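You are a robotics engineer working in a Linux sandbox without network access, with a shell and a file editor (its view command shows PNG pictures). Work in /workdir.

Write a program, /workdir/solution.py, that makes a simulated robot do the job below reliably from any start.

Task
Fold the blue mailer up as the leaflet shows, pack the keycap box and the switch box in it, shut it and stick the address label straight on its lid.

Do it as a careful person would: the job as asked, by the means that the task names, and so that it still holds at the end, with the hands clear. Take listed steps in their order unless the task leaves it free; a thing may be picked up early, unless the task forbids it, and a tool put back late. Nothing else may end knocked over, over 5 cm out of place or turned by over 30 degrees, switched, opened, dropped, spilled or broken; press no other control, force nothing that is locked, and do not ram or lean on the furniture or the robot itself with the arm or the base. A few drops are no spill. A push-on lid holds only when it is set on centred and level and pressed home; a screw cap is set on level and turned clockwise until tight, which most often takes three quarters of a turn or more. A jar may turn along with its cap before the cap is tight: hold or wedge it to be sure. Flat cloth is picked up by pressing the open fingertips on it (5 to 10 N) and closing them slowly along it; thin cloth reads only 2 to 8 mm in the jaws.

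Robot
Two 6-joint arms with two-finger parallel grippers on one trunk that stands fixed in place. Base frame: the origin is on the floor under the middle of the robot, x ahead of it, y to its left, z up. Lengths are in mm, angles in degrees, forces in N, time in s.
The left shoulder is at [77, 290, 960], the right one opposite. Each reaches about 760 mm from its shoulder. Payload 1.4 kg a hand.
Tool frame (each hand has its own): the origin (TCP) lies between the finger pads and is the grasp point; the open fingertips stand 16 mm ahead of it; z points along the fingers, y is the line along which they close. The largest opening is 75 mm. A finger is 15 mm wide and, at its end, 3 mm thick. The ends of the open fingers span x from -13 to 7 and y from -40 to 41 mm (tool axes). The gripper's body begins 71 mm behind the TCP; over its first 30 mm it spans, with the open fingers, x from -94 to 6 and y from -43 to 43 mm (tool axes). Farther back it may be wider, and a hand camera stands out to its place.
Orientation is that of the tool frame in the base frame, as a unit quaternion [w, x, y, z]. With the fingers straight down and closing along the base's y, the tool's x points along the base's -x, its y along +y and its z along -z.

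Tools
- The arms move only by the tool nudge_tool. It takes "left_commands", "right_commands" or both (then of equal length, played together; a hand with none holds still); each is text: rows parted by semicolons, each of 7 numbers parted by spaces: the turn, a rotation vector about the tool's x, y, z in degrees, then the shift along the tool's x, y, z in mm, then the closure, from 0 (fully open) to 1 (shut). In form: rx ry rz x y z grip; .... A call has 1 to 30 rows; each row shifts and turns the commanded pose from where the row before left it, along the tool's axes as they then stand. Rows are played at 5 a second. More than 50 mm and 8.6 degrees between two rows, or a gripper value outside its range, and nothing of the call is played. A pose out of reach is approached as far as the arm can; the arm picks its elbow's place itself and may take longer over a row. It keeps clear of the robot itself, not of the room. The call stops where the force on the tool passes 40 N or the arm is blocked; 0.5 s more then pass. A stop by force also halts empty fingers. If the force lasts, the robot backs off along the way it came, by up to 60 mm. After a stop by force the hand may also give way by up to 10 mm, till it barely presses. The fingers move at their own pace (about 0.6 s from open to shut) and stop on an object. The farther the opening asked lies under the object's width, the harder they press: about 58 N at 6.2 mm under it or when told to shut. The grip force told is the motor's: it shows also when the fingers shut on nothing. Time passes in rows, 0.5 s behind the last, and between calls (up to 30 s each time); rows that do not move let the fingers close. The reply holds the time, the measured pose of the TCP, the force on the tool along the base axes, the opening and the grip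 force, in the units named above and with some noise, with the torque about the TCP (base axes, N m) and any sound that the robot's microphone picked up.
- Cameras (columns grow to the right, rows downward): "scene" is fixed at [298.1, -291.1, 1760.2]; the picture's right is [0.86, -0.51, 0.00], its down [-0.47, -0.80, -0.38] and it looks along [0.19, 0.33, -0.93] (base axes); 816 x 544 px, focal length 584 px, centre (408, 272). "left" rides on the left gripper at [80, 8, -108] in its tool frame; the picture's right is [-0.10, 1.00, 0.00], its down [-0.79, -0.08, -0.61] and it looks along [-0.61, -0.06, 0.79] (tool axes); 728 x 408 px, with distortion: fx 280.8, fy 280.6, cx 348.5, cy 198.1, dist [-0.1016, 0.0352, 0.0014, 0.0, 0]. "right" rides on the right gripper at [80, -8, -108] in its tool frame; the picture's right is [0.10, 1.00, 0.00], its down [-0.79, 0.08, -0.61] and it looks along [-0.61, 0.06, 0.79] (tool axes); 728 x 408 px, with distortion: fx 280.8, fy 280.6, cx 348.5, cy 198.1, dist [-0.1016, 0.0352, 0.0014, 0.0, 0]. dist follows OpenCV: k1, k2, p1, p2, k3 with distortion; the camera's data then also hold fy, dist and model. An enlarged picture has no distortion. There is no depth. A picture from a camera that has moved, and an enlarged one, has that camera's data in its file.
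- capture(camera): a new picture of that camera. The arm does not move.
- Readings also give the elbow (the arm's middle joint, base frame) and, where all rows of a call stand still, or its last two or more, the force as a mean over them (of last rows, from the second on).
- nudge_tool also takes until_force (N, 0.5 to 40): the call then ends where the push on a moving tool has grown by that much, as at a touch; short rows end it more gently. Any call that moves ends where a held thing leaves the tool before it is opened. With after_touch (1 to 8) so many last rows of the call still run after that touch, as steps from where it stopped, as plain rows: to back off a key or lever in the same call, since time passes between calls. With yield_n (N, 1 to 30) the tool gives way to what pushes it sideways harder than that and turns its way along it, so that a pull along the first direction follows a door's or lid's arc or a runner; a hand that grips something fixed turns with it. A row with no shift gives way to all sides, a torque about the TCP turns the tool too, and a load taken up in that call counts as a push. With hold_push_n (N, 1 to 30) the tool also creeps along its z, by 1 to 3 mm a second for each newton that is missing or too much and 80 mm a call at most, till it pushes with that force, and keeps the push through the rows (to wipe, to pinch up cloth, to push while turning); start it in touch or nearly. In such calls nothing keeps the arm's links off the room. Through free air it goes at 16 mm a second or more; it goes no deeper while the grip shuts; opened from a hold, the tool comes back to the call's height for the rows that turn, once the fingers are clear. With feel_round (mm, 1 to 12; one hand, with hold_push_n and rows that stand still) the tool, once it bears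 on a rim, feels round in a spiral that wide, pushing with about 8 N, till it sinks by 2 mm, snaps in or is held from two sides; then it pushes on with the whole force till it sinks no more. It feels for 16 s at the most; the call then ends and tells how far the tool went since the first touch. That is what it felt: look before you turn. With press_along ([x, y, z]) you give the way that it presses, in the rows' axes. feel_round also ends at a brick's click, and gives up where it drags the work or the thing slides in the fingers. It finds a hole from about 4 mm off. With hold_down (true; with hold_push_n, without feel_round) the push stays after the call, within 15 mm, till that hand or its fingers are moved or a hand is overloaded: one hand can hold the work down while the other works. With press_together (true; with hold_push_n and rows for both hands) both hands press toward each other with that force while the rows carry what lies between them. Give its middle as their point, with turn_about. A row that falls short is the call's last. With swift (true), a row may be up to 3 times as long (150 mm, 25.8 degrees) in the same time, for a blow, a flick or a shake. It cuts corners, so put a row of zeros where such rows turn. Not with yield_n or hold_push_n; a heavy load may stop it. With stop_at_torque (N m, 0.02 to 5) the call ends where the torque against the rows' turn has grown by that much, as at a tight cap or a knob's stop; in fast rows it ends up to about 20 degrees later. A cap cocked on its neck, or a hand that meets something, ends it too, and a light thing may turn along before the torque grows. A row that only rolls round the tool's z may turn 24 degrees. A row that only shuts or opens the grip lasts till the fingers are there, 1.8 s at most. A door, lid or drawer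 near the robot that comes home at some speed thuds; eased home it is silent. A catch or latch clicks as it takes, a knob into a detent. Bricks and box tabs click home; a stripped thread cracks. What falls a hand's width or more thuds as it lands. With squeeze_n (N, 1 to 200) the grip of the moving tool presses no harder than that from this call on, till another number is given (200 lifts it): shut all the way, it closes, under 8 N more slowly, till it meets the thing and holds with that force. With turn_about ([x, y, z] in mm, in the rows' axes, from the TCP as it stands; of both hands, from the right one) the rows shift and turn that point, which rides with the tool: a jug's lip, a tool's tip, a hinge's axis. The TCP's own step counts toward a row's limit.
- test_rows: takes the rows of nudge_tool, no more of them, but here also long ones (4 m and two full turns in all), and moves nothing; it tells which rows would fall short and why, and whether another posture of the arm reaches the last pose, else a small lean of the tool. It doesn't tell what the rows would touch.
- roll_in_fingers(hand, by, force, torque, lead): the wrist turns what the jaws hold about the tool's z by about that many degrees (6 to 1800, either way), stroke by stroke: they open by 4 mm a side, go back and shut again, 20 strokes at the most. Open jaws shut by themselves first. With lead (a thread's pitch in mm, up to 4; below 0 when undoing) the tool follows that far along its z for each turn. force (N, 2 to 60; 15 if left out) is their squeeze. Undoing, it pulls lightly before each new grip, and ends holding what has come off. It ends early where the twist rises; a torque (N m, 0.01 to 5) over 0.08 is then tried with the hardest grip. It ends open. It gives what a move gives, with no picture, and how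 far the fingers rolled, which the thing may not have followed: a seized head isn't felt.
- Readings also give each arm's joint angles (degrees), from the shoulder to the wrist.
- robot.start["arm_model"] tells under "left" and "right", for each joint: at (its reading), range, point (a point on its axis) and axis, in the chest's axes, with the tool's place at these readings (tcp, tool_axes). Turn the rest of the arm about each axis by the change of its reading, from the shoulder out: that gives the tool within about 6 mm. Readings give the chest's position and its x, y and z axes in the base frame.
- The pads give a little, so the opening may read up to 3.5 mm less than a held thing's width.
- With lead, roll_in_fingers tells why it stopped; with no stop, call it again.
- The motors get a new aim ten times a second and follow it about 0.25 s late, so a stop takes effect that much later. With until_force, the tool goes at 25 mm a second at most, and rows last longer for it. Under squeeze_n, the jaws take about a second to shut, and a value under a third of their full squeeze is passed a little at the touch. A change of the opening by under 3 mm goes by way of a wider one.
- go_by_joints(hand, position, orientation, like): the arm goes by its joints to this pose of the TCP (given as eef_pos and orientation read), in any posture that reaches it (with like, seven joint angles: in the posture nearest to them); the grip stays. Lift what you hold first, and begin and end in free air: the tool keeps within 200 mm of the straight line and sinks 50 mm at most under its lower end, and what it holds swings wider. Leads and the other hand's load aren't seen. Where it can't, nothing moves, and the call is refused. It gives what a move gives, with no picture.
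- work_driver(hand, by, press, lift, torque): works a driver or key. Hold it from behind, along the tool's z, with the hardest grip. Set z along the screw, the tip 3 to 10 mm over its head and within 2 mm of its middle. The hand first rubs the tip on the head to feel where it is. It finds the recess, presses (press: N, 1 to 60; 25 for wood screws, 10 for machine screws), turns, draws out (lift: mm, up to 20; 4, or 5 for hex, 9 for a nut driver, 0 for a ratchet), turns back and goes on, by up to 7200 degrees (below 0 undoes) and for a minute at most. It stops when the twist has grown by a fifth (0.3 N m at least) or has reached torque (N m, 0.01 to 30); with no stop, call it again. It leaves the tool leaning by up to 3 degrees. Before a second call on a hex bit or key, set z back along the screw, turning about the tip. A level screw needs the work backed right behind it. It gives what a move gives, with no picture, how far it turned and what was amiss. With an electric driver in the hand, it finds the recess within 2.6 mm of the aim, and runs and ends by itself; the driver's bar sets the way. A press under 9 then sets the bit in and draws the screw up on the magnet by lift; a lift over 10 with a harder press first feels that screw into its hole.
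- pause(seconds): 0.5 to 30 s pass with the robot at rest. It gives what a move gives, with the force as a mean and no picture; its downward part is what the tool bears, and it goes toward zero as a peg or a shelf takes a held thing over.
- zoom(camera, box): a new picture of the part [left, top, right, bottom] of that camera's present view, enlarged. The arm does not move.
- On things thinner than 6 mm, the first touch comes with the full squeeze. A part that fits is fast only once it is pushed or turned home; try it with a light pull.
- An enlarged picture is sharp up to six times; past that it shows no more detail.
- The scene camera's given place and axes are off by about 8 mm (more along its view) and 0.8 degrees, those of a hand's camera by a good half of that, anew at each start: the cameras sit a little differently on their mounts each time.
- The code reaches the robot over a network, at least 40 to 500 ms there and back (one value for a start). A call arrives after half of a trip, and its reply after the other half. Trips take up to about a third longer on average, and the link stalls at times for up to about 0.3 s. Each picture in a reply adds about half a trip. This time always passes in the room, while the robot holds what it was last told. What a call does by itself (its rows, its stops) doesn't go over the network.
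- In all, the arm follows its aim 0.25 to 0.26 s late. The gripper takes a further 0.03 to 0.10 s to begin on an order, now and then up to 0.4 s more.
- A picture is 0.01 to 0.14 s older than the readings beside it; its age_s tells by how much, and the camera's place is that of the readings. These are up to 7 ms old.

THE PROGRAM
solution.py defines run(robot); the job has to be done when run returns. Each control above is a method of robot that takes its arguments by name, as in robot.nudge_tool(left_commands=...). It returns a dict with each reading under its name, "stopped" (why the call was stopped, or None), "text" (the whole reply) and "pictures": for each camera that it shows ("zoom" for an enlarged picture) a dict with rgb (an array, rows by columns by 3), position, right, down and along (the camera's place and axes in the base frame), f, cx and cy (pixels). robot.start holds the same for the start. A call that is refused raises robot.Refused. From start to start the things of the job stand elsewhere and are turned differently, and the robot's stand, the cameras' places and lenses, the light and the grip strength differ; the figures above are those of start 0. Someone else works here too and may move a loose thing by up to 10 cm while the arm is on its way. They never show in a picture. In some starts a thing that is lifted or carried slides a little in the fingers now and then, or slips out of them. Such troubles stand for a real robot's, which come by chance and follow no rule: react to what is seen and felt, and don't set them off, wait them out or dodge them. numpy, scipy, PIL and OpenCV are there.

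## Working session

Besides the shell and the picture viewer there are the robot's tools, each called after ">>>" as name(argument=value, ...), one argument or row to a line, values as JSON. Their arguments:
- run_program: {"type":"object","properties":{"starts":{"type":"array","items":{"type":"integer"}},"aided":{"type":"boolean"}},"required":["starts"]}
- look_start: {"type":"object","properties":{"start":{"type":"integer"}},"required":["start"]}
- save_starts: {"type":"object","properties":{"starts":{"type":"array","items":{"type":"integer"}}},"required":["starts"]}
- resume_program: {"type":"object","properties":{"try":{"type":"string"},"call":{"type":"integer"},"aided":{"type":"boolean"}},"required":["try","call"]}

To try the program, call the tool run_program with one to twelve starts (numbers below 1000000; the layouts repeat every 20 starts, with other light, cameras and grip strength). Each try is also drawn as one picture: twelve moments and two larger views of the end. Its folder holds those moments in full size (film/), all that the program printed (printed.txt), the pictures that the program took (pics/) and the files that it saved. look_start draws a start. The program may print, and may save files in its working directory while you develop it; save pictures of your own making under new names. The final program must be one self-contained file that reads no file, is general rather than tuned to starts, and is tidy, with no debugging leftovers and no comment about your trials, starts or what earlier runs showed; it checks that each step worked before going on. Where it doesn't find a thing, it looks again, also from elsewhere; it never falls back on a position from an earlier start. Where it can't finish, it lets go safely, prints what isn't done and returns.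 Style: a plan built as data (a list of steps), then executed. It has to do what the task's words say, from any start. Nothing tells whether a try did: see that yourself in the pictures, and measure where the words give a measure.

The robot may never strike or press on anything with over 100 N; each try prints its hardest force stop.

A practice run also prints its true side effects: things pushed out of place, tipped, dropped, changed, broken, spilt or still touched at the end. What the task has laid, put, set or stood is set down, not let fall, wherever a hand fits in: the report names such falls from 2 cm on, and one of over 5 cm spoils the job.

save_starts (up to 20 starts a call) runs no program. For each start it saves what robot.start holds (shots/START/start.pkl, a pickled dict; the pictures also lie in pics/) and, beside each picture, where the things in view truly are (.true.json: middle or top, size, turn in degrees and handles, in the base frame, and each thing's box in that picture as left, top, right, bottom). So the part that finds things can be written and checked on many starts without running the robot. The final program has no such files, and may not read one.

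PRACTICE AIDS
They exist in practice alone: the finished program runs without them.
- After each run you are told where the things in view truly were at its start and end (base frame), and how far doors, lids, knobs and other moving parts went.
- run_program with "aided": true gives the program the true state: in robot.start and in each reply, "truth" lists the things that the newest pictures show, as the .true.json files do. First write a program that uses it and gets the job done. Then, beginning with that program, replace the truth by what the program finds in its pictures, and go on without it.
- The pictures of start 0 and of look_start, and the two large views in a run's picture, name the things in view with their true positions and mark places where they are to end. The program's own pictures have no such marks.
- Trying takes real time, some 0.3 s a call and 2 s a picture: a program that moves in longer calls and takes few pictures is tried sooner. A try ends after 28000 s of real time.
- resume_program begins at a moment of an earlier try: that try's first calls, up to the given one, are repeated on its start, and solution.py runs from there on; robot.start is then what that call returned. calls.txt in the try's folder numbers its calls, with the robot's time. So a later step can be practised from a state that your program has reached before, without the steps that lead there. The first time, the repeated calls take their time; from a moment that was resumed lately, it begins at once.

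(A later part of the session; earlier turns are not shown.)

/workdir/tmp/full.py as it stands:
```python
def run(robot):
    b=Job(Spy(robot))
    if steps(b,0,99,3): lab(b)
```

```bash
cd /workdir && cp -r src src_v4 && ./mk tmp/full.py && (V=1 nohup ./dry 1 2 11 > tmp/dryall.txt 2>&1 &) ; cat src/belief.py src/model.py
```

```text
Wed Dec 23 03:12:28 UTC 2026


# ---------------------------------------------------------------- what is known of the robot and the mailer

LINK_MASSES = (1.2, 0.9, 0.45, 0.4, 0.6)


def gravity_torque(side, q):
    T, at, along = forward(side, q)
    places = np.array([(at[1] + at[2]) / 2, (at[2] + at[3]) / 2, (at[3] + at[4]) / 2, at[4], apply(T, (-44, 0, -90))])
    moments = cross(places - at[:, None], np.outer(LINK_MASSES, -9.81e-3 * Z)) @ along[..., None]
    return np.triu(moments[..., 0], -1).sum(1)


USUAL_TORQUE = gravity_torque("left", (30, 30, 90, 50, 90, 0))


class Belief:
    """A Kalman filter over the errors of the arms and cameras, the mailer's place and its creases' angles."""

    def __init__(self):
        blocks = {"scene": ([0] * 6, [9, 9, 12, 0.8, 0.8, 0.8]), "mailer": ([0] * 3, [30, 30, 6])}
        blocks.update({name: ([0], [0.05]) for name in CREASES})
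        for side in SIGN:
            blocks[side + " offset"] = ([0] * 6, [1.5, 1.5, 1.5, 2, 2, 2])
            blocks[side + " sag"] = ([0, 0.05, 0.25, 0.2, 0, 0], [0.01, 0.1, 0.2, 0.5, 0.5, 0.01])
            blocks[side + " base"] = ([0] * 6, [7, 7, 5, 0.6, 0.6, 0.1])
            blocks[side + " mount"] = ([0] * 6, [3, 3, 4.5, 0.35, 0.35, 0.35])
        ends = np.cumsum([len(mean) for mean, _ in blocks.values()])
        self.index = {name: np.arange(end - len(blocks[name][0]), end) for name, end in zip(blocks, ends)}
        self.x = np.concatenate([mean for mean, _ in blocks.values()]).astype(float)
        self.P = np.diag(np.concatenate([spread for _, spread in blocks.values()]) ** 2)
        self.locked, self.fit = set(), None

    def get(self, name, x=None):
        return (self.x if x is None else x)[self.index[name]]

    def expect(self, name, mean, spread):
        """Forget what was known of a block and put this guess in its place."""
        i = self.index[name]
        self.x[i] = mean
        self.P[i, :] = self.P[:, i] = 0
        self.P[i, i] = np.square(spread)

    def supposing(self, angles):
        """A copy in which some creases have about these angles."""
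        other = copy.deepcopy(self)
        for crease, angle in angles.items():
            other.expect(crease, angle, 7)
        return other

    def lock(self, crease, angle):
        self.expect(crease, angle, 0.05)
        self.locked.add(crease)

    def loosen(self, name, spread):
        if name not in self.locked:
            self.P[self.index[name], self.index[name]] += np.square(spread)

    def spread(self, name):
        return np.sqrt(self.P[self.index[name], self.index[name]])

    def mailer(self, x=None):
        return standing(self.get("mailer", x))

    def angles(self, x=None):
        return {name: self.get(name, x)[0] for name in CREASES}

    def base(self, side, x=None):
        foot = pose(p=FOOT[side])
        return foot @ twist(self.get(side + " base", x)) @ inv(foot)

    def bend(self, side, torque, x=None):
        return self.get(side + " offset", x) + self.get(side + " sag", x) * torque

    def tool(self, side, q, x=None, torque=None):
        """The true tool pose at the joint readings q."""
        torque = gravity_torque(side, q) if torque is None else torque
        return self.base(side, x) @ forward(side, q + self.bend(side, torque, x))[0]

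    def joints(self, side, T):
        """The joint readings at which the tool truly is at T."""
        q = inverse(side, inv(self.base(side)) @ T)[0]
        return q - self.bend(side, gravity_torque(side, q))

    def camera(self, view):
        """A function from the state to the true pose of the camera that took a picture."""
        name, q = view.name, view.q
        if name == "scene":
            return lambda x=None: view.told @ twist(self.get("scene", x))
        mount, torque = inv(forward(name, q)[0]) @ view.told, gravity_torque(name, q)
        return lambda x=None: self.tool(name, q, x, torque) @ mount @ twist(self.get(name + " mount", x))

    def jacobian(self, measure):
        here = measure(self.x)
        return np.stack([(measure(self.x + 0.01 * e) - here) / 0.01 for e in np.eye(len(self.x))], 1)

    def observe(self, miss, noise):
        """Take in that miss(state) is zero but for noise; False if that is too unlikely."""
        H, off = self.jacobian(miss), miss(self.x)
        sureness = np.linalg.inv(H @ self.P @ H.T + np.eye(len(H)) * noise ** 2)
        if off @ sureness @ off > 16:
            return False
        gain = self.P @ H.T @ sureness
        self.x, self.P = self.x - gain @ off, self.P - gain @ H @ self.P
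        return True

    def see_mailer(self, view):
        """Fit the mailer to a picture. The fit is taken in, and True is given, if enough of its edges were found."""
        camera = self.camera(view)
        T = inv(camera()) @ self.mailer()
        loose = [crease for crease in CREASES if self.spread(crease) > 0.3]
        creases = np.array([self.index[crease][0] for crease in loose], int)

        def measure(x):
            D = inv(T) @ inv(camera(x)) @ self.mailer(x)
            return np.r_[D[:3, 3], rotvec(D[:3, :3]), (x - self.x)[creases]]

        H = self.jacobian(measure)
        play = [0.2] * 3 + [0.1] * 3 if view.name == "scene" else [0.8] * 3 + [0.2] * 3
        S = H @ self.P @ H.T + np.diag(np.square(play + [0.02] * len(loose)))
        L, angles = np.linalg.cholesky(S), self.angles()

        def model(u):
            y = L @ u
            return T @ twist(y), {**angles, **dict(zip(loose, self.x[creases] + y[6:]))}

        doubt = 2.5 * np.sqrt(np.diag(S)).max() * view.focal[0] / np.linalg.norm(T[:3, 3])
        reaches = [reach for reach in (60, 36, 22, 14) if reach < 1.5 * doubt] + [8, 5, 3]
        fits = [fit_outline(view, model, np.zeros(len(S)), reaches)]
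        if fits[0][2].score < 0.8 * fits[0][2].found:
            shifts = H[:, self.index["mailer"]] @ [(9, -9, 0, 0), (0, 0, 9, -9), (0, 0, 0, 0)]
            fits += [fit_outline(view, model, start, reaches) for start in np.linalg.solve(L, shifts).T]
        u, cov, self.fit = max(fits, key=lambda fit: fit[2].score - fit[0] @ fit[0] / 2)
        if not self.fit.good:
            return False
        gain = self.P @ H.T @ np.linalg.inv(S)
        self.x = self.x + gain @ L @ u
        self.P = self.P - gain @ (S - L @ cov @ L.T) @ gain.T
        self.P = (self.P + self.P.T) / 2
        return True


# ---------------------------------------------------------------- the mailer's cut
# Mailer frame: origin in the middle of the floor panel, x to the right, y to the back, z up.

CARD = 2.9


def both_halves(right_half):
    return right_half + [(-x, y) for x, y in right_half[::-1]]


def make_panels():
    """name: (parent, hinge point, hinge axis, outline), all as in the flat blank."""
    notch = [(10.5 * np.sin(a), -107.1 + 10.5 * np.cos(a)) for a in np.radians([12, 38, 64, 90])]
    corner = [(43.2 + 21 * np.cos(a), 233.7 + 21 * np.sin(a)) for a in np.radians([0, 22.5, 45, 67.5, 90])]
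    panels = {
        "floor": (None, None, None, both_halves([(80.25, -50.5), (80.25, 50.5)])),
        "front": ("floor", (0, -50.5, 0), (-1, 0, 0), both_halves(notch + [(76.85, -107.1), (76.85, -50.5)])),
        "back": ("floor", (0, 50.5, 0), (1, 0, 0), both_halves([(76.85, 50.5), (76.85, 107.3)])),
        "lid": ("back", (0, 107.3, 0), (1, 0, 0), both_halves([(69.3, 107.3), (69.3, 204.7)])),
        "tuck": ("lid", (0, 204.7, 0), (1, 0, 0), both_halves([(64.2, 204.7)] + corner)),
    }
    ear = [(76.85, 53.4), (118.6, 53.4), (122.6, 57.5), (122.6, 88.6), (97.5, 103.2), (76.85, 104.4)]
    sided = {
        "front ear": ("front", 76.85, [(x, -y) for x, y in ear[::-1]]),
        "back ear": ("back", 76.85, ear),
        "wing": ("lid", 69.1, [(69.1, 109.5), (76.8, 110.6), (82.4, 113.1), (91.5, 119.2), (100, 127.5),
                               (110.3, 140.5), (116, 150.4), (116, 180.9), (69.1, 197.8)]),
        "outer": ("floor", 80.25, [(80.25, -50.5), (85, -51.9), (137.3, -51.9), (137.3, 51.9), (85, 51.9), (80.25, 50.5)]),
        "top": ("outer", 137.3, [(137.3, -47.7), (144.05, -47.7), (144.05, 47.7), (137.3, 47.7)]),
        "inner": ("top", 144.05, [(144.05, -47.7), (197.9, -44.5), (197.9, -10.3), (200.9, -7.7),
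                                  (200.9, 7.7), (197.9, 10.3), (197.9, 44.5), (144.05, 47.7)]),
    }
    for side, s in (("left", -1), ("right", 1)):
        for name, (parent, x, outline) in sided.items():
            parent = f"{side} {parent}" if parent in sided else parent
            panels[f"{side} {name}"] = (parent, (s * x, 0, 0), (0, -s, 0), [(s * u, v) for u, v in outline[::s]])
    return panels


PANELS = make_panels()
CREASES = [name for name in PANELS if name != "floor"]


def panel_poses(angles):
    """For each panel, the pose that takes its flat points to their folded place."""
    poses = {}
    for name, (parent, point, axis, _) in PANELS.items():
        poses[name] = poses[parent] @ hinge(point, axis, angles.get(name, 0.0)) if parent else np.eye(4)
    return poses


def draw_blank():
    """A map of the flat blank in cells of half a millimetre; each holds its panel's number."""
    cells = np.full((1200, 1200), 255, np.uint8)
    for number, panel in enumerate(PANELS.values()):
        cv2.fillPoly(cells, [np.round(np.array(panel[3]) * 2 + 600).astype(np.int32)], number)
    return cells


BLANK = draw_blank()


def panel_at(points):
    cells = np.clip(points[..., :2] * 2 + 600.5, 0, 1199).astype(int)
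    return BLANK[cells[..., 1], cells[..., 0]]


def edge_samples(outline, step=5.0):
    """Pairs of points on both faces along an anticlockwise outline, the edge's direction, and whether it is a cut."""
    points, tangents = [], []
    for a, b in zip(np.array(outline), np.roll(outline, -1, axis=0)):
        count = max(1, round(np.linalg.norm(b - a) / step))
        for s in (np.arange(count) + 0.5) / count:
            for z in (-CARD / 2, CARD / 2):
                points.append([*(a + s * (b - a)), z])
                tangents.append([*unit(b - a), 0])
    return np.array(points), np.array(tangents), panel_at(points + np.cross(tangents, (0, 0, 1))) == 255


EDGES = {name: edge_samples(panel[3]) for name, panel in PANELS.items()}


def card_points(angles):
    """Points spread along all edges of the mailer."""
    return np.concatenate([apply(P, EDGES[name][0][::6]) for name, P in panel_poses(angles).items()])
```

>>> run_program(
  starts=[20,23,24,25,26,30,31,32,33,36,37,38],
  aided=true,
)

```text
start 20: the program ran to its end; ended at 1092 s after 680 calls; force stops 0; side effects: none; picture: runs/119_start20/film.png
truly, at the start (base frame, mm): blue mailer middle [442.0, 79.0, 741.0], turned -122.0 degrees; keycap box middle [621.0, 276.0, 748.0], turned -135.0 degrees; blue mailer inside top [445.0, 77.0, 743.0], turned -122.0 degrees; switch box middle [464.0, -206.0, 748.0], turned -98.0 degrees; address label middle [579.0, -156.0, 815.0], turned -110.0 degrees; blue mailer front wall middle [375.0, 121.0, 741.0], turned to 0.0 degrees (shut 90.0, open 0.0); blue mailer left front ear middle [429.0, 204.0, 741.0], turned to -0.0 degrees (shut 90.0, open 0.0); blue mailer left outer wall middle [500.0, 171.0, 741.0], turned to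 -0.0 degrees (shut 90.0, open 0.0); blue mailer right front ear middle [323.0, 37.0, 741.0], turned to -0.0 degrees (shut 90.0, open 0.0); blue mailer left wall top middle [517.0, 198.0, 741.0], turned to -0.0 degrees (shut 90.0, open 0.0); blue mailer left inner wall middle [534.0, 224.0, 741.0], turned to -0.0 degrees (shut 90.0, open 0.0); blue mailer right outer wall middle [383.0, -13.0, 741.0], turned to -0.0 degrees (shut 90.0, open 0.0); blue mailer left back ear middle [560.0, 121.0, 741.0], turned to 0.0 degrees (shut 90.0, open 0.0); blue mailer back wall middle [508.0, 37.0, 741.0], turned to -0.0 degrees (shut 90.0, open 0.0); blue mailer right wall top middle [366.0, -40.0, 741.0], turned to -0.0 degrees (shut 90.0, open 0.0); red plug middle [443.0, 414.0, 748.0], turned 90.0 degrees
truly, at the end (base frame, mm): blue mailer middle [425.0, 106.0, 742.0], turned -103.0 degrees; keycap box middle [621.0, 276.0, 748.0], turned -135.0 degrees; blue mailer inside top [429.0, 106.0, 743.0], turned -103.0 degrees; switch box middle [464.0, -206.0, 748.0], turned -98.0 degrees; address label middle [579.0, -156.0, 815.0], turned -110.0 degrees; blue mailer front wall middle [349.0, 125.0, 742.0], turned to 0.2 degrees (shut 90.0, open 0.0); blue mailer left front ear middle [373.0, 220.0, 742.0], turned to 0.5 degrees (shut 90.0, open 0.0); blue mailer left outer wall middle [451.0, 213.0, 742.0], turned to 0.0 degrees (shut 90.0, open 0.0); blue mailer right front ear middle [327.0, 28.0, 742.0], turned to 0.5 degrees (shut 90.0, open 0.0); blue mailer left wall top middle [458.0, 244.0, 742.0], turned to 0.0 degrees (shut 90.0, open 0.0); blue mailer back wall middle [503.0, 88.0, 742.0], turned to 0.0 degrees (shut 90.0, open 0.0); blue mailer right outer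 wall middle [400.0, 0.0, 742.0], turned to 0.1 degrees (shut 90.0, open 0.0); blue mailer left inner wall middle [465.0, 274.0, 742.0], turned to -0.0 degrees (shut 90.0, open 0.0); blue mailer left back ear middle [524.0, 185.0, 742.0], turned to 0.4 degrees (shut 90.0, open 0.0); blue mailer right wall top middle [393.0, -31.0, 742.0], turned to 0.0 degrees (shut 90.0, open 0.0); blue mailer right back ear middle [478.0, -8.0, 742.0], turned to 0.3 degrees (shut 90.0, open 0.0)
truly, parts that move: blue mailer front wall turns from 90 (shut) to 0 (open) degrees: 0 at the start, 0 to 1.1 on the way, 0.2 at the end; blue mailer left front ear turns from 90 (shut) to 0 (open) degrees: -0 at the start, -0 to 0.5 on the way, 0.5 at the end; blue mailer left outer wall turns from 90 (shut) to 0 (open) degrees: -0 at the start, -0 to 0.5 on the way, 0 at the end; blue mailer right front ear turns from 90 (shut) to 0 (open) degrees: -0 at the start, -0 to 0.5 on the way, 0.5 at the end; blue mailer left wall top turns from 90 (shut) to 0 (open) degrees: -0 at the start, -0 to -0 on the way, 0 at the end; blue mailer left inner wall turns from 90 (shut) to 0 (open) degrees: -0 at the start, -0 to -0 on the way, -0 at the end; blue mailer right outer wall turns from 90 (shut) to 0 (open) degrees: -0 at the start, -0 to 0.3 on the way, 0.1 at the end; blue mailer left back ear turns from 90 (shut) to 0 (open) degrees: 0 at the start, 0 to 0.4 on the way, 0.4 at the end

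start 23: the program ran to its end; ended at 975 s after 480 calls; force stops 3, the hardest at 46 N; side effects: blue lead b was pushed out of place; picture: runs/119_start23/film.png
truly, at the start (base frame, mm): blue mailer middle [391.0, 103.0, 742.0], turned -64.0 degrees; keycap box middle [572.0, 274.0, 751.0], turned 71.0 degrees; blue mailer inside top [395.0, 104.0, 743.0], turned -64.0 degrees; switch box middle [284.0, -122.0, 748.0], turned 158.0 degrees; address label middle [489.0, -210.0, 815.0], turned -68.0 degrees; blue mailer right front ear middle [365.0, -20.0, 742.0], turned to -0.0 degrees (shut 90.0, open 0.0); blue mailer right wall top middle [453.0, -24.0, 742.0], turned to -0.0 degrees (shut 90.0, open 0.0); blue mailer right inner wall middle [467.0, -52.0, 742.0], turned to -0.0 degrees (shut 90.0, open 0.0); blue mailer right outer wall middle [439.0, 5.0, 742.0], turned to -0.0 degrees (shut 90.0, open 0.0); blue mailer front wall middle [320.0, 68.0, 741.0], turned to 0.0 degrees (shut 90.0, open 0.0); blue mailer left front ear middle [278.0, 157.0, 741.0], turned to 0.0 degrees (shut 90.0, open 0.0); blue mailer left outer wall middle [343.0, 201.0, 742.0], turned to 0.0 degrees (shut 90.0, open 0.0); label feeder middle [529.0, -194.0, 777.0], turned -68.0 degrees; blue mailer left wall top middle [329.0, 229.0, 742.0], turned to -0.0 degrees (shut 90.0, open 0.0); blue mailer left inner wall middle [315.0, 257.0, 742.0], turned to -0.0 degrees (shut 90.0, open 0.0); blue mailer right back ear middle [504.0, 48.0, 742.0], turned to -0.0 degrees (shut 90.0, open 0.0)
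truly, at the end (base frame, mm): blue mailer middle [409.0, -1.0, 741.0], turned -99.0 degrees; keycap box middle [712.0, 344.0, 748.0], turned 40.0 degrees; blue mailer inside top [413.0, -1.0, 743.0], turned -99.0 degrees; switch box middle [284.0, -122.0, 748.0], turned 158.0 degrees; address label middle [489.0, -210.0, 815.0], turned -68.0 degrees; blue plug middle [409.0, 462.0, 748.0], turned 97.0 degrees; red plug middle [348.0, 430.0, 748.0], turned 81.0 degrees; blue mailer left lid wing middle [475.0, 80.0, 848.0], turned to -0.1 degrees (shut 90.0, open 0.0); chip heat sink middle [495.0, -445.0, 748.0], turned -90.0 degrees; processor middle [495.0, -515.0, 757.0], turned -90.0 degrees; processor rest middle [495.0, -515.0, 747.0], turned -90.0 degrees; blue mailer left back ear middle [450.0, 71.0, 769.0], turned to 89.4 degrees (shut 90.0, open 0.0); blue mailer right lid wing middle [447.0, -97.0, 848.0], turned to -0.5 degrees (shut 90.0, open 0.0); blue mailer left wall top middle [421.0, 76.0, 799.0], turned to 85.1 degrees (shut 90.0, open 0.0); blue mailer left outer wall middle [421.0, 79.0, 770.0], turned to 89.5 degrees (shut 90.0, open 0.0); yellow plug middle [295.0, 438.0, 748.0], turned 90.0 degrees
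truly, parts that move: blue mailer right front ear turns from 90 (shut) to 0 (open) degrees: -0 at the start, -27.4 to 162.1 on the way, 89.4 at the end; blue mailer right wall top turns from 90 (shut) to 0 (open) degrees: -0 at the start, -0.1 to 94.6 on the way, 83.5 at the end; blue mailer right inner wall turns from 90 (shut) to 0 (open) degrees: -0 at the start, -0 to 112.1 on the way, 95.7 at the end; blue mailer right outer wall turns from 90 (shut) to 0 (open) degrees: -0 at the start, -0.1 to 90.6 on the way, 89.5 at the end; blue mailer front wall turns from 90 (shut) to 0 (open) degrees: 0 at the start, 0 to 146.2 on the way, 84.2 at the end; blue mailer left front ear turns from 90 (shut) to 0 (open) degrees: 0 at the start, -27.4 to 152.2 on the way, 89.4 at the end; blue mailer left outer wall turns from 90 (shut) to 0 (open) degrees: 0 at the start, 0 to 91.1 on the way, 89.5 at the end; blue mailer left wall top turns from 90 (shut) to 0 (open) degrees: -0 at the start, -0 to 94.5 on the way, 85.1 at the end

start 24: the program ran to its end; ended at 796 s after 431 calls; force stops 0; side effects: none; picture: runs/119_start24/film.png
truly, at the start (base frame, mm): blue mailer middle [325.0, -43.0, 741.0], turned -59.0 degrees; keycap box middle [476.0, 233.0, 748.0], turned -90.0 degrees; blue mailer inside top [329.0, -41.0, 743.0], turned -59.0 degrees; switch box middle [267.0, -240.0, 748.0], turned -54.0 degrees; address label middle [514.0, -192.0, 815.0], turned -79.0 degrees; blue mailer left back ear middle [341.0, 82.0, 741.0], turned to 0.0 degrees (shut 90.0, open 0.0); blue mailer right front ear middle [310.0, -168.0, 741.0], turned to -0.0 degrees (shut 90.0, open 0.0); blue mailer left outer wall middle [269.0, 50.0, 741.0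], turned to -0.0 degrees (shut 90.0, open 0.0); blue mailer right wall top middle [398.0, -164.0, 741.0], turned to -0.0 degrees (shut 90.0, open 0.0); blue mailer right inner wall middle [414.0, -190.0, 741.0], turned to -0.0 degrees (shut 90.0, open 0.0); blue mailer left wall top middle [253.0, 78.0, 741.0], turned to -0.0 degrees (shut 90.0, open 0.0); blue mailer right outer wall middle [381.0, -136.0, 741.0], turned to -0.0 degrees (shut 90.0, open 0.0); blue mailer left lid wing middle [413.0, 115.0, 741.0], turned to 0.0 degrees (shut 90.0, open 0.0); blue mailer left inner wall middle [237.0, 104.0, 741.0], turned to -0.0 degrees (shut 90.0, open 0.0); blue mailer back wall middle [393.0, -2.0, 741.0], turned to -0.0 degrees (shut 90.0, open 0.0); blue mailer lid middle [459.0, 38.0, 741.0], turned to -0.0 degrees (shut 90.0, open 0.0)
truly, at the end (base frame, mm): blue mailer middle [346.0, 202.0, 741.0], turned -70.0 degrees; keycap box middle [481.0, 237.0, 748.0], turned -93.0 degrees; blue mailer inside top [350.0, 204.0, 743.0], turned -70.0 degrees; address label middle [514.0, -192.0, 815.0], turned -79.0 degrees; blue mailer right lid wing middle [431.0, 138.0, 847.0], turned to -0.9 degrees (shut 90.0, open 0.0); blue mailer right wall top middle [373.0, 130.0, 799.0], turned to 90.4 degrees (shut 90.0, open 0.0); blue mailer right front ear middle [343.0, 119.0, 771.0], turned to 89.4 degrees (shut 90.0, open 0.0); blue mailer right outer wall middle [374.0, 127.0, 770.0], turned to 89.4 degrees (shut 90.0, open 0.0); blue mailer left lid wing middle [369.0, 306.0, 847.0], turned to -0.4 degrees (shut 90.0, open 0.0); blue mailer right inner wall middle [372.0, 133.0, 771.0], turned to 88.9 degrees (shut 90.0, open 0.0); blue mailer right back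 ear middle [401.0, 140.0, 770.0], turned to 89.4 degrees (shut 90.0, open 0.0); blue mailer tuck flap middle [403.0, 223.0, 921.0], turned to 0.9 degrees (shut 90.0, open 0.0); blue mailer lid middle [400.0, 222.0, 847.0], turned to 0.9 degrees (shut 90.0, open 0.0); blue mailer front wall middle [296.0, 184.0, 769.0], turned to 83.8 degrees (shut 90.0, open 0.0); blue mailer left wall top middle [319.0, 275.0, 799.0], turned to 85.9 degrees (shut 90.0, open 0.0); blue mailer back wall middle [395.0, 220.0, 770.0], turned to 86.1 degrees (shut 90.0, open 0.0)
truly, parts that move: blue mailer left back ear turns from 90 (shut) to 0 (open) degrees: 0 at the start, -0.9 to 139.3 on the way, 89.4 at the end; blue mailer right front ear turns from 90 (shut) to 0 (open) degrees: -0 at the start, -26 to 160.9 on the way, 89.4 at the end; blue mailer left outer wall turns from 90 (shut) to 0 (open) degrees: -0 at the start, -0 to 90.8 on the way, 89.5 at the end; blue mailer right wall top turns from 90 (shut) to 0 (open) degrees: -0 at the start, -0.1 to 90.4 on the way, 90.4 at the end; blue mailer right inner wall turns from 90 (shut) to 0 (open) degrees: -0 at the start, -0 to 111.4 on the way, 88.9 at the end; blue mailer left wall top turns from 90 (shut) to 0 (open) degrees: -0 at the start, -0 to 95.8 on the way, 85.9 at the end; blue mailer right outer wall turns from 90 (shut) to 0 (open) degrees: -0 at the start, -0.1 to 90.5 on the way, 89.4 at the end; blue mailer left lid wing turns from 90 (shut) to 0 (open) degrees: 0 at the start, -0.6 to 0.7 on the way, -0.4 at the end

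start 25: the program ran to its end; ended at 1268 s after 649 calls; force stops 1, the hardest at 40 N; side effects: none; picture: runs/119_start25/film.png
truly, at the start (base frame, mm): blue mailer middle [430.0, -76.0, 741.0], turned -67.0 degrees; keycap box middle [578.0, 202.0, 748.0], turned -137.0 degrees; blue mailer inside top [434.0, -74.0, 743.0], turned -67.0 degrees; switch box middle [422.0, -321.0, 748.0], turned -163.0 degrees; address label middle [590.0, -292.0, 815.0], turned -96.0 degrees; blue mailer left front ear middle [320.0, -16.0, 741.0], turned to -0.0 degrees (shut 90.0, open 0.0); blue mailer left inner wall middle [362.0, 82.0, 741.0], turned to -0.0 degrees (shut 90.0, open 0.0); blue mailer left wall top middle [374.0, 54.0, 741.0], turned to -0.0 degrees (shut 90.0, open 0.0); blue mailer left outer wall middle [387.0, 24.0, 741.0], turned to -0.0 degrees (shut 90.0, open 0.0); blue mailer front wall middle [358.0, -107.0, 741.0], turned to 0.0 degrees (shut 90.0, open 0.0); blue mailer left back ear middle [462.0, 46.0, 741.0], turned to 0.0 degrees (shut 90.0, open 0.0); blue mailer back wall middle [503.0, -44.0, 741.0], turned to -0.0 degrees (shut 90.0, open 0.0); blue mailer right front ear middle [398.0, -197.0, 741.0], turned to -0.0 degrees (shut 90.0, open 0.0); blue mailer left lid wing middle [539.0, 69.0, 741.0], turned to 0.0 degrees (shut 90.0, open 0.0); blue mailer right outer wall middle [473.0, -176.0, 741.0], turned to -0.0 degrees (shut 90.0, open 0.0); green plug middle [347.0, 338.0, 748.0], turned 90.0 degrees
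truly, at the end (base frame, mm): blue mailer middle [341.0, -10.0, 742.0], turned -43.0 degrees; keycap box middle [578.0, 202.0, 748.0], turned -137.0 degrees; blue mailer inside top [344.0, -7.0, 743.0], turned -43.0 degrees; switch box middle [420.0, -322.0, 748.0], turned -160.0 degrees; address label middle [590.0, -292.0, 815.0], turned -96.0 degrees; green plug middle [347.0, 338.0, 748.0], turned 90.0 degrees; yellow plug middle [395.0, 338.0, 748.0], turned 90.0 degrees; red plug middle [443.0, 314.0, 748.0], turned 90.0 degrees; blue plug middle [491.0, 314.0, 748.0], turned 90.0 degrees; blue mailer left lid wing middle [382.0, 166.0, 742.0], turned to 0.8 degrees (shut 90.0, open 0.0); blue mailer right front ear middle [376.0, -117.0, 769.0], turned to -0.2 degrees (shut 90.0, open 0.0); blue mailer left back ear middle [321.0, 114.0, 742.0], turned to 0.5 degrees (shut 90.0, open 0.0); blue mailer tuck flap middle [487.0, 148.0, 765.0], turned to 65.6 degrees (shut 90.0, open 0.0); blue mailer left inner wall middle [215.0, 107.0, 742.0], turned to -0.0 degrees (shut 90.0, open 0.0); blue mailer right inner wall middle [467.0, -127.0, 742.0], turned to -0.0 degrees (shut 90.0, open 0.0); label feeder middle [633.0, -296.0, 777.0], turned -96.0 degrees
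truly, parts that move: blue mailer left front ear turns from 90 (shut) to 0 (open) degrees: -0 at the start, -14.2 to 0.3 on the way, -0.2 at the end; blue mailer left inner wall turns from 90 (shut) to 0 (open) degrees: -0 at the start, -0 to -0 on the way, -0 at the end; blue mailer left wall top turns from 90 (shut) to 0 (open) degrees: -0 at the start, -0 to -0 on the way, -0 at the end; blue mailer left outer wall turns from 90 (shut) to 0 (open) degrees: -0 at the start, -0.1 to 0.3 on the way, -0.1 at the end; blue mailer front wall turns from 90 (shut) to 0 (open) degrees: 0 at the start, -0.2 to 141.6 on the way, 82.5 at the end; blue mailer left back ear turns from 90 (shut) to 0 (open) degrees: 0 at the start, 0 to 0.5 on the way, 0.5 at the end; blue mailer back wall turns from 90 (shut) to 0 (open) degrees: -0 at the start, -0.1 to 0.2 on the way, 0.1 at the end; blue mailer right front ear turns from 90 (shut) to 0 (open) degrees: -0 at the start, -14.2 to 0.5 on the way, -0.2 at the end

start 26: the program ran to its end; ended at 922 s after 514 calls; force stops 0; side effects: none; picture: runs/119_start26/film.png
truly, at the start (base frame, mm): blue mailer middle [301.0, 111.0, 741.0], turned -69.0 degrees; keycap box middle [584.0, 268.0, 748.0], turned 54.0 degrees; blue mailer inside top [305.0, 112.0, 743.0], turned -69.0 degrees; switch box middle [441.0, -108.0, 748.0], turned -34.0 degrees; address label middle [535.0, -73.0, 815.0], turned -88.0 degrees; blue mailer left back ear middle [337.0, 231.0, 741.0], turned to 0.0 degrees (shut 90.0, open 0.0); blue mailer left outer wall middle [261.0, 212.0, 741.0], turned to -0.0 degrees (shut 90.0, open 0.0); blue mailer left wall top middle [250.0, 242.0, 741.0], turned to -0.0 degrees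 (shut 90.0, open 0.0); blue mailer right inner wall middle [363.0, -49.0, 741.0], turned to -0.0 degrees (shut 90.0, open 0.0); blue mailer left inner wall middle [238.0, 271.0, 741.0], turned to -0.0 degrees (shut 90.0, open 0.0); blue mailer right wall top middle [352.0, -20.0, 741.0], turned to -0.0 degrees (shut 90.0, open 0.0); blue mailer left lid wing middle [414.0, 251.0, 741.0], turned to 0.0 degrees (shut 90.0, open 0.0); blue mailer right front ear middle [265.0, -10.0, 741.0], turned to -0.0 degrees (shut 90.0, open 0.0); blue mailer right outer wall middle [341.0, 9.0, 741.0], turned to -0.0 degrees (shut 90.0, open 0.0); blue mailer back wall middle [375.0, 140.0, 741.0], turned to -0.0 degrees (shut 90.0, open 0.0); blue mailer left front ear middle [193.0, 175.0, 741.0], turned to -0.0 degrees (shut 90.0, open 0.0)
truly, at the end (base frame, mm): blue mailer middle [385.0, 90.0, 741.0], turned -59.0 degrees; address label middle [393.0, 68.0, 798.0], turned -60.0 degrees; red plug middle [343.0, 514.0, 748.0], turned 90.0 degrees; blue plug middle [391.0, 514.0, 748.0], turned 90.0 degrees; yellow plug middle [295.0, 538.0, 748.0], turned 90.0 degrees; green plug middle [247.0, 538.0, 748.0], turned 90.0 degrees; processor middle [495.0, -415.0, 757.0], turned -90.0 degrees; chip heat sink middle [495.0, -345.0, 748.0], turned -90.0 degrees; processor rest middle [495.0, -415.0, 747.0], turned -90.0 degrees; blue mailer left wall top middle [345.0, 157.0, 799.0], turned to 84.0 degrees (shut 90.0, open 0.0); blue mailer left outer wall middle [344.0, 160.0, 770.0], turned to 89.5 degrees (shut 90.0, open 0.0); blue mailer left inner wall middle [347.0, 153.0, 772.0], turned to 95.3 degrees (shut 90.0, open 0.0); blue mailer left lid wing middle [351.0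, 149.0, 776.0], turned to 92.8 degrees (shut 90.0, open 0.0); blue mailer left front ear middle [320.0, 142.0, 769.0], turned to 89.4 degrees (shut 90.0, open 0.0); blue mailer lid middle [385.0, 90.0, 796.0], turned to 91.3 degrees (shut 90.0, open 0.0); processor cooler middle [605.0, -415.0, 761.0], turned -90.0 degrees
truly, parts that move: blue mailer left back ear turns from 90 (shut) to 0 (open) degrees: 0 at the start, -1.1 to 160 on the way, 89.4 at the end; blue mailer left outer wall turns from 90 (shut) to 0 (open) degrees: -0 at the start, -0 to 91.1 on the way, 89.5 at the end; blue mailer left wall top turns from 90 (shut) to 0 (open) degrees: -0 at the start, -0 to 94.3 on the way, 84 at the end; blue mailer right inner wall turns from 90 (shut) to 0 (open) degrees: -0 at the start, -0 to 111.6 on the way, 92.9 at the end; blue mailer left inner wall turns from 90 (shut) to 0 (open) degrees: -0 at the start, -0 to 109.2 on the way, 95.3 at the end; blue mailer right wall top turns from 90 (shut) to 0 (open) degrees: -0 at the start, -0 to 94.1 on the way, 86.3 at the end; blue mailer left lid wing turns from 90 (shut) to 0 (open) degrees: 0 at the start, -0.6 to 167 on the way, 92.8 at the end; blue mailer right front ear turns from 90 (shut) to 0 (open) degrees: -0 at the start, -24.7 to 161.5 on the way, 89.4 at the end

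start 30: the program ran to its end; ended at 1128 s after 510 calls; force stops 0; side effects: none; picture: runs/119_start30/film.png
truly, at the start (base frame, mm): blue mailer middle [302.0, 50.0, 741.0], turned -88.0 degrees; keycap box middle [575.0, 260.0, 748.0], turned -105.0 degrees; blue mailer inside top [306.0, 50.0, 743.0], turned -88.0 degrees; switch box middle [386.0, -183.0, 748.0], turned -41.0 degrees; address label middle [466.0, -133.0, 815.0], turned -86.0 degrees; blue mailer right inner wall middle [307.0, -121.0, 741.0], turned to -0.0 degrees (shut 90.0, open 0.0); blue mailer right wall top middle [306.0, -90.0, 741.0], turned to -0.0 degrees (shut 90.0, open 0.0); blue mailer right outer wall middle [305.0, -59.0, 741.0], turned to -0.0 degrees (shut 90.0, open 0.0); blue mailer right back ear middle [383.0, -46.0, 741.0], turned to 0.0 degrees (shut 90.0, open 0.0); blue mailer right front ear middle [228.0, -51.0, 741.0], turned to -0.0 degrees (shut 90.0, open 0.0); blue mailer left outer wall middle [299.0, 159.0, 741.0], turned to -0.0 degrees (shut 90.0, open 0.0); blue mailer left wall top middle [298.0, 191.0, 741.0], turned to -0.0 degrees (shut 90.0, open 0.0); blue mailer left inner wall middle [297.0, 222.0, 741.0], turned to -0.0 degrees (shut 90.0, open 0.0); label feeder middle [509.0, -130.0, 777.0], turned -86.0 degrees; blue mailer left front ear middle [222.0, 147.0, 741.0], turned to -0.0 degrees (shut 90.0, open 0.0); blue mailer left back ear middle [377.0, 151.0, 741.0], turned to 0.0 degrees (shut 90.0, open 0.0)
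truly, at the end (base frame, mm): blue mailer middle [404.0, 39.0, 741.0], turned -68.0 degrees; blue mailer inside top [408.0, 40.0, 743.0], turned -68.0 degrees; address label middle [409.0, 19.0, 797.0], turned -69.0 degrees; red plug middle [343.0, 464.0, 748.0], turned 90.0 degrees; yellow plug middle [295.0, 488.0, 748.0], turned 90.0 degrees; blue plug middle [391.0, 464.0, 748.0], turned 90.0 degrees; green plug middle [247.0, 488.0, 748.0], turned 90.0 degrees; chip heat sink middle [495.0, -395.0, 748.0], turned -90.0 degrees; processor middle [495.0, -465.0, 757.0], turned -90.0 degrees; processor rest middle [495.0, -465.0, 747.0], turned -90.0 degrees; blue mailer left wall top middle [375.0, 110.0, 799.0], turned to 85.3 degrees (shut 90.0, open 0.0); blue mailer left back ear middle [404.0, 122.0, 771.0], turned to 89.4 degrees (shut 90.0, open 0.0); blue mailer left outer wall middle [374.0, 113.0, 770.0], turned to 89.5 degrees (shut 90.0, open 0.0); blue mailer left inner wall middle [377.0, 107.0, 771.0], turned to 93.9 degrees (shut 90.0, open 0.0); blue mailer left lid wing middle [386.0, 105.0, 775.0], turned to 92.3 degrees (shut 90.0, open 0.0); blue mailer left front ear middle [348.0, 100.0, 769.0], turned to 89.4 degrees (shut 90.0, open 0.0)
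truly, parts that move: blue mailer right inner wall turns from 90 (shut) to 0 (open) degrees: -0 at the start, -0 to 110.4 on the way, 91.9 at the end; blue mailer right wall top turns from 90 (shut) to 0 (open) degrees: -0 at the start, -0.1 to 95.8 on the way, 87.4 at the end; blue mailer right outer wall turns from 90 (shut) to 0 (open) degrees: -0 at the start, -0.1 to 90.5 on the way, 89.5 at the end; blue mailer right back ear turns from 90 (shut) to 0 (open) degrees: 0 at the start, -4.4 to 153 on the way, 89.4 at the end; blue mailer right front ear turns from 90 (shut) to 0 (open) degrees: -0 at the start, -18.7 to 164.1 on the way, 89.4 at the end; blue mailer left outer wall turns from 90 (shut) to 0 (open) degrees: -0 at the start, -0 to 91.7 on the way, 89.5 at the end; blue mailer left wall top turns from 90 (shut) to 0 (open) degrees: -0 at the start, -0 to 88.5 on the way, 85.3 at the end; blue mailer left inner wall turns from 90 (shut) to 0 (open) degrees: -0 at the start, -0 to 111.1 on the way, 93.9 at the end

start 31: the program ran to its end; ended at 1089 s after 537 calls; force stops 0; side effects: none; picture: runs/119_start31/film.png
truly, at the start (base frame, mm): blue mailer middle [367.0, 11.0, 741.0], turned -82.0 degrees; keycap box middle [488.0, 293.0, 748.0], turned -103.0 degrees; blue mailer inside top [371.0, 11.0, 743.0], turned -82.0 degrees; switch box middle [364.0, -211.0, 750.0], turned 130.0 degrees; address label middle [470.0, -178.0, 815.0], turned -93.0 degrees; blue mailer left front ear middle [278.0, 99.0, 741.0], turned to -0.0 degrees (shut 90.0, open 0.0); blue mailer left outer wall middle [353.0, 119.0, 741.0], turned to -0.0 degrees (shut 90.0, open 0.0); blue mailer left wall top middle [349.0, 150.0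, 741.0], turned to 0.0 degrees (shut 90.0, open 0.0); blue mailer left inner wall middle [345.0, 181.0, 741.0], turned to 0.0 degrees (shut 90.0, open 0.0); blue mailer left back ear middle [431.0, 119.0, 741.0], turned to 0.0 degrees (shut 90.0, open 0.0); blue mailer front wall middle [290.0, 0.0, 741.0], turned to 0.0 degrees (shut 90.0, open 0.0); blue mailer back wall middle [446.0, 21.0, 741.0], turned to -0.0 degrees (shut 90.0, open 0.0); blue mailer left lid wing middle [511.0, 120.0, 741.0], turned to 0.0 degrees (shut 90.0, open 0.0); blue mailer right front ear middle [304.0, -97.0, 741.0], turned to -0.0 degrees (shut 90.0, open 0.0); blue mailer right outer wall middle [382.0, -97.0, 742.0], turned to 0.0 degrees (shut 90.0, open 0.0); blue mailer lid middle [523.0, 31.0, 741.0], turned to -0.0 degrees (shut 90.0, open 0.0)
truly, at the end (base frame, mm): blue mailer middle [426.0, 57.0, 741.0], turned -66.0 degrees; address label middle [431.0, 36.0, 798.0], turned -67.0 degrees; red plug middle [343.0, 414.0, 748.0], turned 90.0 degrees; yellow plug middle [295.0, 438.0, 748.0], turned 90.0 degrees; green plug middle [247.0, 438.0, 748.0], turned 90.0 degrees; blue plug middle [391.0, 414.0, 748.0], turned 90.0 degrees; chip heat sink middle [495.0, -445.0, 748.0], turned -90.0 degrees; processor middle [495.0, -515.0, 757.0], turned -90.0 degrees; processor rest middle [495.0, -515.0, 747.0], turned -90.0 degrees; blue mailer left wall top middle [395.0, 127.0, 799.0], turned to 82.7 degrees (shut 90.0, open 0.0); blue mailer left outer wall middle [393.0, 130.0, 770.0], turned to 89.5 degrees (shut 90.0, open 0.0); label feeder middle [513.0, -180.0, 777.0], turned -93.0 degrees; blue mailer left inner wall middle [396.0, 124.0, 772.0], turned to 96.5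 degrees (shut 90.0, open 0.0); blue mailer left lid wing middle [401.0, 120.0, 776.0], turned to 93.7 degrees (shut 90.0, open 0.0); blue mailer left front ear middle [368.0, 115.0, 769.0], turned to 89.4 degrees (shut 90.0, open 0.0); cooler fan middle [605.0, -425.0, 747.0], turned -90.0 degrees
truly, parts that move: blue mailer left front ear turns from 90 (shut) to 0 (open) degrees: -0 at the start, -18.4 to 163.4 on the way, 89.4 at the end; blue mailer left outer wall turns from 90 (shut) to 0 (open) degrees: -0 at the start, -0 to 91.4 on the way, 89.5 at the end; blue mailer left wall top turns from 90 (shut) to 0 (open) degrees: 0 at the start, 0 to 93.5 on the way, 82.7 at the end; blue mailer left inner wall turns from 90 (shut) to 0 (open) degrees: 0 at the start, -0.1 to 109.7 on the way, 96.5 at the end; blue mailer left back ear turns from 90 (shut) to 0 (open) degrees: 0 at the start, -1 to 161.1 on the way, 89.4 at the end; blue mailer front wall turns from 90 (shut) to 0 (open) degrees: 0 at the start, 0 to 143 on the way, 88.4 at the end; blue mailer back wall turns from 90 (shut) to 0 (open) degrees: -0 at the start, -0.2 to 137.8 on the way, 89.4 at the end; blue mailer left lid wing turns from 90 (shut) to 0 (open) degrees: 0 at the start, -0.2 to 166.6 on the way, 93.7 at the end

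start 32: the program ran to its end; ended at 1184 s after 641 calls; force stops 0; side effects: none; picture: runs/119_start32/film.png
truly, at the start (base frame, mm): blue mailer middle [474.0, 69.0, 741.0], turned -104.0 degrees; keycap box middle [702.0, 215.0, 748.0], turned -111.0 degrees; blue mailer inside top [478.0, 68.0, 743.0], turned -104.0 degrees; switch box middle [477.0, -209.0, 748.0], turned 69.0 degrees; address label middle [623.0, -270.0, 815.0], turned -67.0 degrees; blue mailer front wall middle [398.0, 89.0, 741.0], turned to 0.0 degrees (shut 90.0, open 0.0); blue mailer right front ear middle [375.0, -8.0, 741.0], turned to -0.0 degrees (shut 90.0, open 0.0); blue mailer left front ear middle [424.0, 184.0, 741.0], turned to -0.0 degrees (shut 90.0, open 0.0); blue mailer right inner wall middle [432.0, -97.0, 741.0], turned to -0.0 degrees (shut 90.0, open 0.0); blue mailer right wall top middle [440.0, -67.0, 741.0], turned to -0.0 degrees (shut 90.0, open 0.0); blue mailer right outer wall middle [447.0, -37.0, 741.0], turned to -0.0 degrees (shut 90.0, open 0.0); blue mailer left outer wall middle [501.0, 175.0, 741.0], turned to -0.0 degrees (shut 90.0, open 0.0); blue mailer left wall top middle [509.0, 206.0, 741.0], turned to -0.0 degrees (shut 90.0, open 0.0); blue mailer left inner wall middle [517.0, 236.0, 741.0], turned to -0.0 degrees (shut 90.0, open 0.0); blue mailer back wall middle [551.0, 50.0, 741.0], turned to -0.0 degrees (shut 90.0, open 0.0); blue mailer right back ear middle [525.0, -46.0, 741.0], turned to 0.0 degrees (shut 90.0, open 0.0)
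truly, at the end (base frame, mm): blue mailer middle [424.0, 45.0, 741.0], turned -107.0 degrees; keycap box middle [434.0, 79.0, 751.0], turned -116.0 degrees; blue mailer inside top [428.0, 44.0, 743.0], turned -107.0 degrees; switch box middle [424.0, 17.0, 751.0], turned 73.0 degrees; address label middle [623.0, -270.0, 815.0], turned -67.0 degrees; blue mailer right lid wing middle [428.0, -27.0, 846.0], turned to 93.6 degrees (shut 90.0, open 0.0); blue mailer right wall top middle [401.0, -28.0, 799.0], turned to 82.0 degrees (shut 90.0, open 0.0); blue mailer left lid wing middle [495.0, 117.0, 848.0], turned to 0.1 degrees (shut 90.0, open 0.0); blue mailer right outer wall middle [400.0, -31.0, 770.0], turned to 89.6 degrees (shut 90.0, open 0.0); blue mailer right inner wall middle [402.0, -25.0, 772.0], turned to 97.2 degrees (shut 90.0, open 0.0); blue mailer tuck flap middle [443.0, 40.0, 903.0], turned to 70.2 degrees (shut 90.0, open 0.0); blue mailer right front ear middle [371.0, -19.0, 770.0], turned to 89.6 degrees (shut 90.0, open 0.0); blue mailer left wall top middle [447.0, 119.0, 799.0], turned to 85.0 degrees (shut 90.0, open 0.0); blue mailer lid middle [468.0, 31.0, 847.0], turned to 2.1 degrees (shut 90.0, open 0.0); blue mailer left outer wall middle [448.0, 122.0, 770.0], turned to 89.5 degrees (shut 90.0, open 0.0); blue mailer left inner wall middle [446.0, 115.0, 771.0], turned to 94.2 degrees (shut 90.0, open 0.0)
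truly, parts that move: blue mailer front wall turns from 90 (shut) to 0 (open) degrees: 0 at the start, 0 to 143.7 on the way, 85.2 at the end; blue mailer right front ear turns from 90 (shut) to 0 (open) degrees: -0 at the start, -20.3 to 164.6 on the way, 89.6 at the end; blue mailer left front ear turns from 90 (shut) to 0 (open) degrees: -0 at the start, -20.3 to 153.6 on the way, 89.4 at the end; blue mailer right inner wall turns from 90 (shut) to 0 (open) degrees: -0 at the start, -0 to 110.3 on the way, 97.2 at the end; blue mailer right wall top turns from 90 (shut) to 0 (open) degrees: -0 at the start, -0 to 94.1 on the way, 82 at the end; blue mailer right outer wall turns from 90 (shut) to 0 (open) degrees: -0 at the start, -0.1 to 90.8 on the way, 89.6 at the end; blue mailer left outer wall turns from 90 (shut) to 0 (open) degrees: -0 at the start, -0 to 91.1 on the way, 89.5 at the end; blue mailer left wall top turns from 90 (shut) to 0 (open) degrees: -0 at the start, -0 to 93.8 on the way, 85 at the end

start 33: the program ran to its end; ended at 1050 s after 544 calls; force stops 0; side effects: none; picture: runs/119_start33/film.png
truly, at the start (base frame, mm): blue mailer middle [295.0, -7.0, 741.0], turned -107.0 degrees; keycap box middle [516.0, 125.0, 748.0], turned 123.0 degrees; blue mailer inside top [299.0, -8.0, 743.0], turned -107.0 degrees; switch box middle [297.0, -249.0, 748.0], turned 137.0 degrees; address label middle [456.0, -246.0, 815.0], turned -74.0 degrees; blue mailer left outer wall middle [328.0, 97.0, 741.0], turned to -0.0 degrees (shut 90.0, open 0.0); blue mailer left wall top middle [338.0, 128.0, 741.0], turned to -0.0 degrees (shut 90.0, open 0.0); blue mailer left inner wall middle [347.0, 157.0, 741.0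], turned to -0.0 degrees (shut 90.0, open 0.0); blue mailer left front ear middle [251.0, 111.0, 741.0], turned to -0.0 degrees (shut 90.0, open 0.0); blue mailer left back ear middle [399.0, 64.0, 741.0], turned to 0.0 degrees (shut 90.0, open 0.0); blue mailer front wall middle [220.0, 17.0, 741.0], turned to 0.0 degrees (shut 90.0, open 0.0); blue mailer back wall middle [371.0, -30.0, 741.0], turned to -0.0 degrees (shut 90.0, open 0.0); blue mailer left lid wing middle [472.0, 32.0, 741.0], turned to 0.0 degrees (shut 90.0, open 0.0); blue mailer right inner wall middle [244.0, -171.0, 741.0], turned to -0.0 degrees (shut 90.0, open 0.0); blue mailer lid middle [445.0, -54.0, 741.0], turned to -0.0 degrees (shut 90.0, open 0.0); blue mailer right wall top middle [253.0, -141.0, 741.0], turned to -0.0 degrees (shut 90.0, open 0.0)
truly, at the end (base frame, mm): blue mailer middle [402.0, 66.0, 741.0], turned -67.0 degrees; address label middle [407.0, 42.0, 798.0], turned -68.0 degrees; yellow plug middle [295.0, 388.0, 748.0], turned 90.0 degrees; red plug middle [343.0, 364.0, 748.0], turned 90.0 degrees; green plug middle [247.0, 388.0, 748.0], turned 90.0 degrees; blue plug middle [391.0, 364.0, 748.0], turned 90.0 degrees; blue mailer left wall top middle [372.0, 137.0, 799.0], turned to 83.7 degrees (shut 90.0, open 0.0); chip heat sink middle [495.0, -495.0, 748.0], turned -90.0 degrees; label feeder middle [497.0, -234.0, 777.0], turned -74.0 degrees; blue mailer left outer wall middle [370.0, 140.0, 770.0], turned to 89.5 degrees (shut 90.0, open 0.0); blue mailer left inner wall middle [373.0, 134.0, 772.0], turned to 95.5 degrees (shut 90.0, open 0.0); blue mailer left lid wing middle [376.0, 129.0, 776.0], turned to 93.5 degrees (shut 90.0, open 0.0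); processor middle [495.0, -565.0, 757.0], turned -90.0 degrees; blue mailer left front ear middle [345.0, 126.0, 769.0], turned to 89.4 degrees (shut 90.0, open 0.0); processor rest middle [495.0, -565.0, 747.0], turned -90.0 degrees; blue mailer lid middle [403.0, 67.0, 796.0], turned to 91.4 degrees (shut 90.0, open 0.0)
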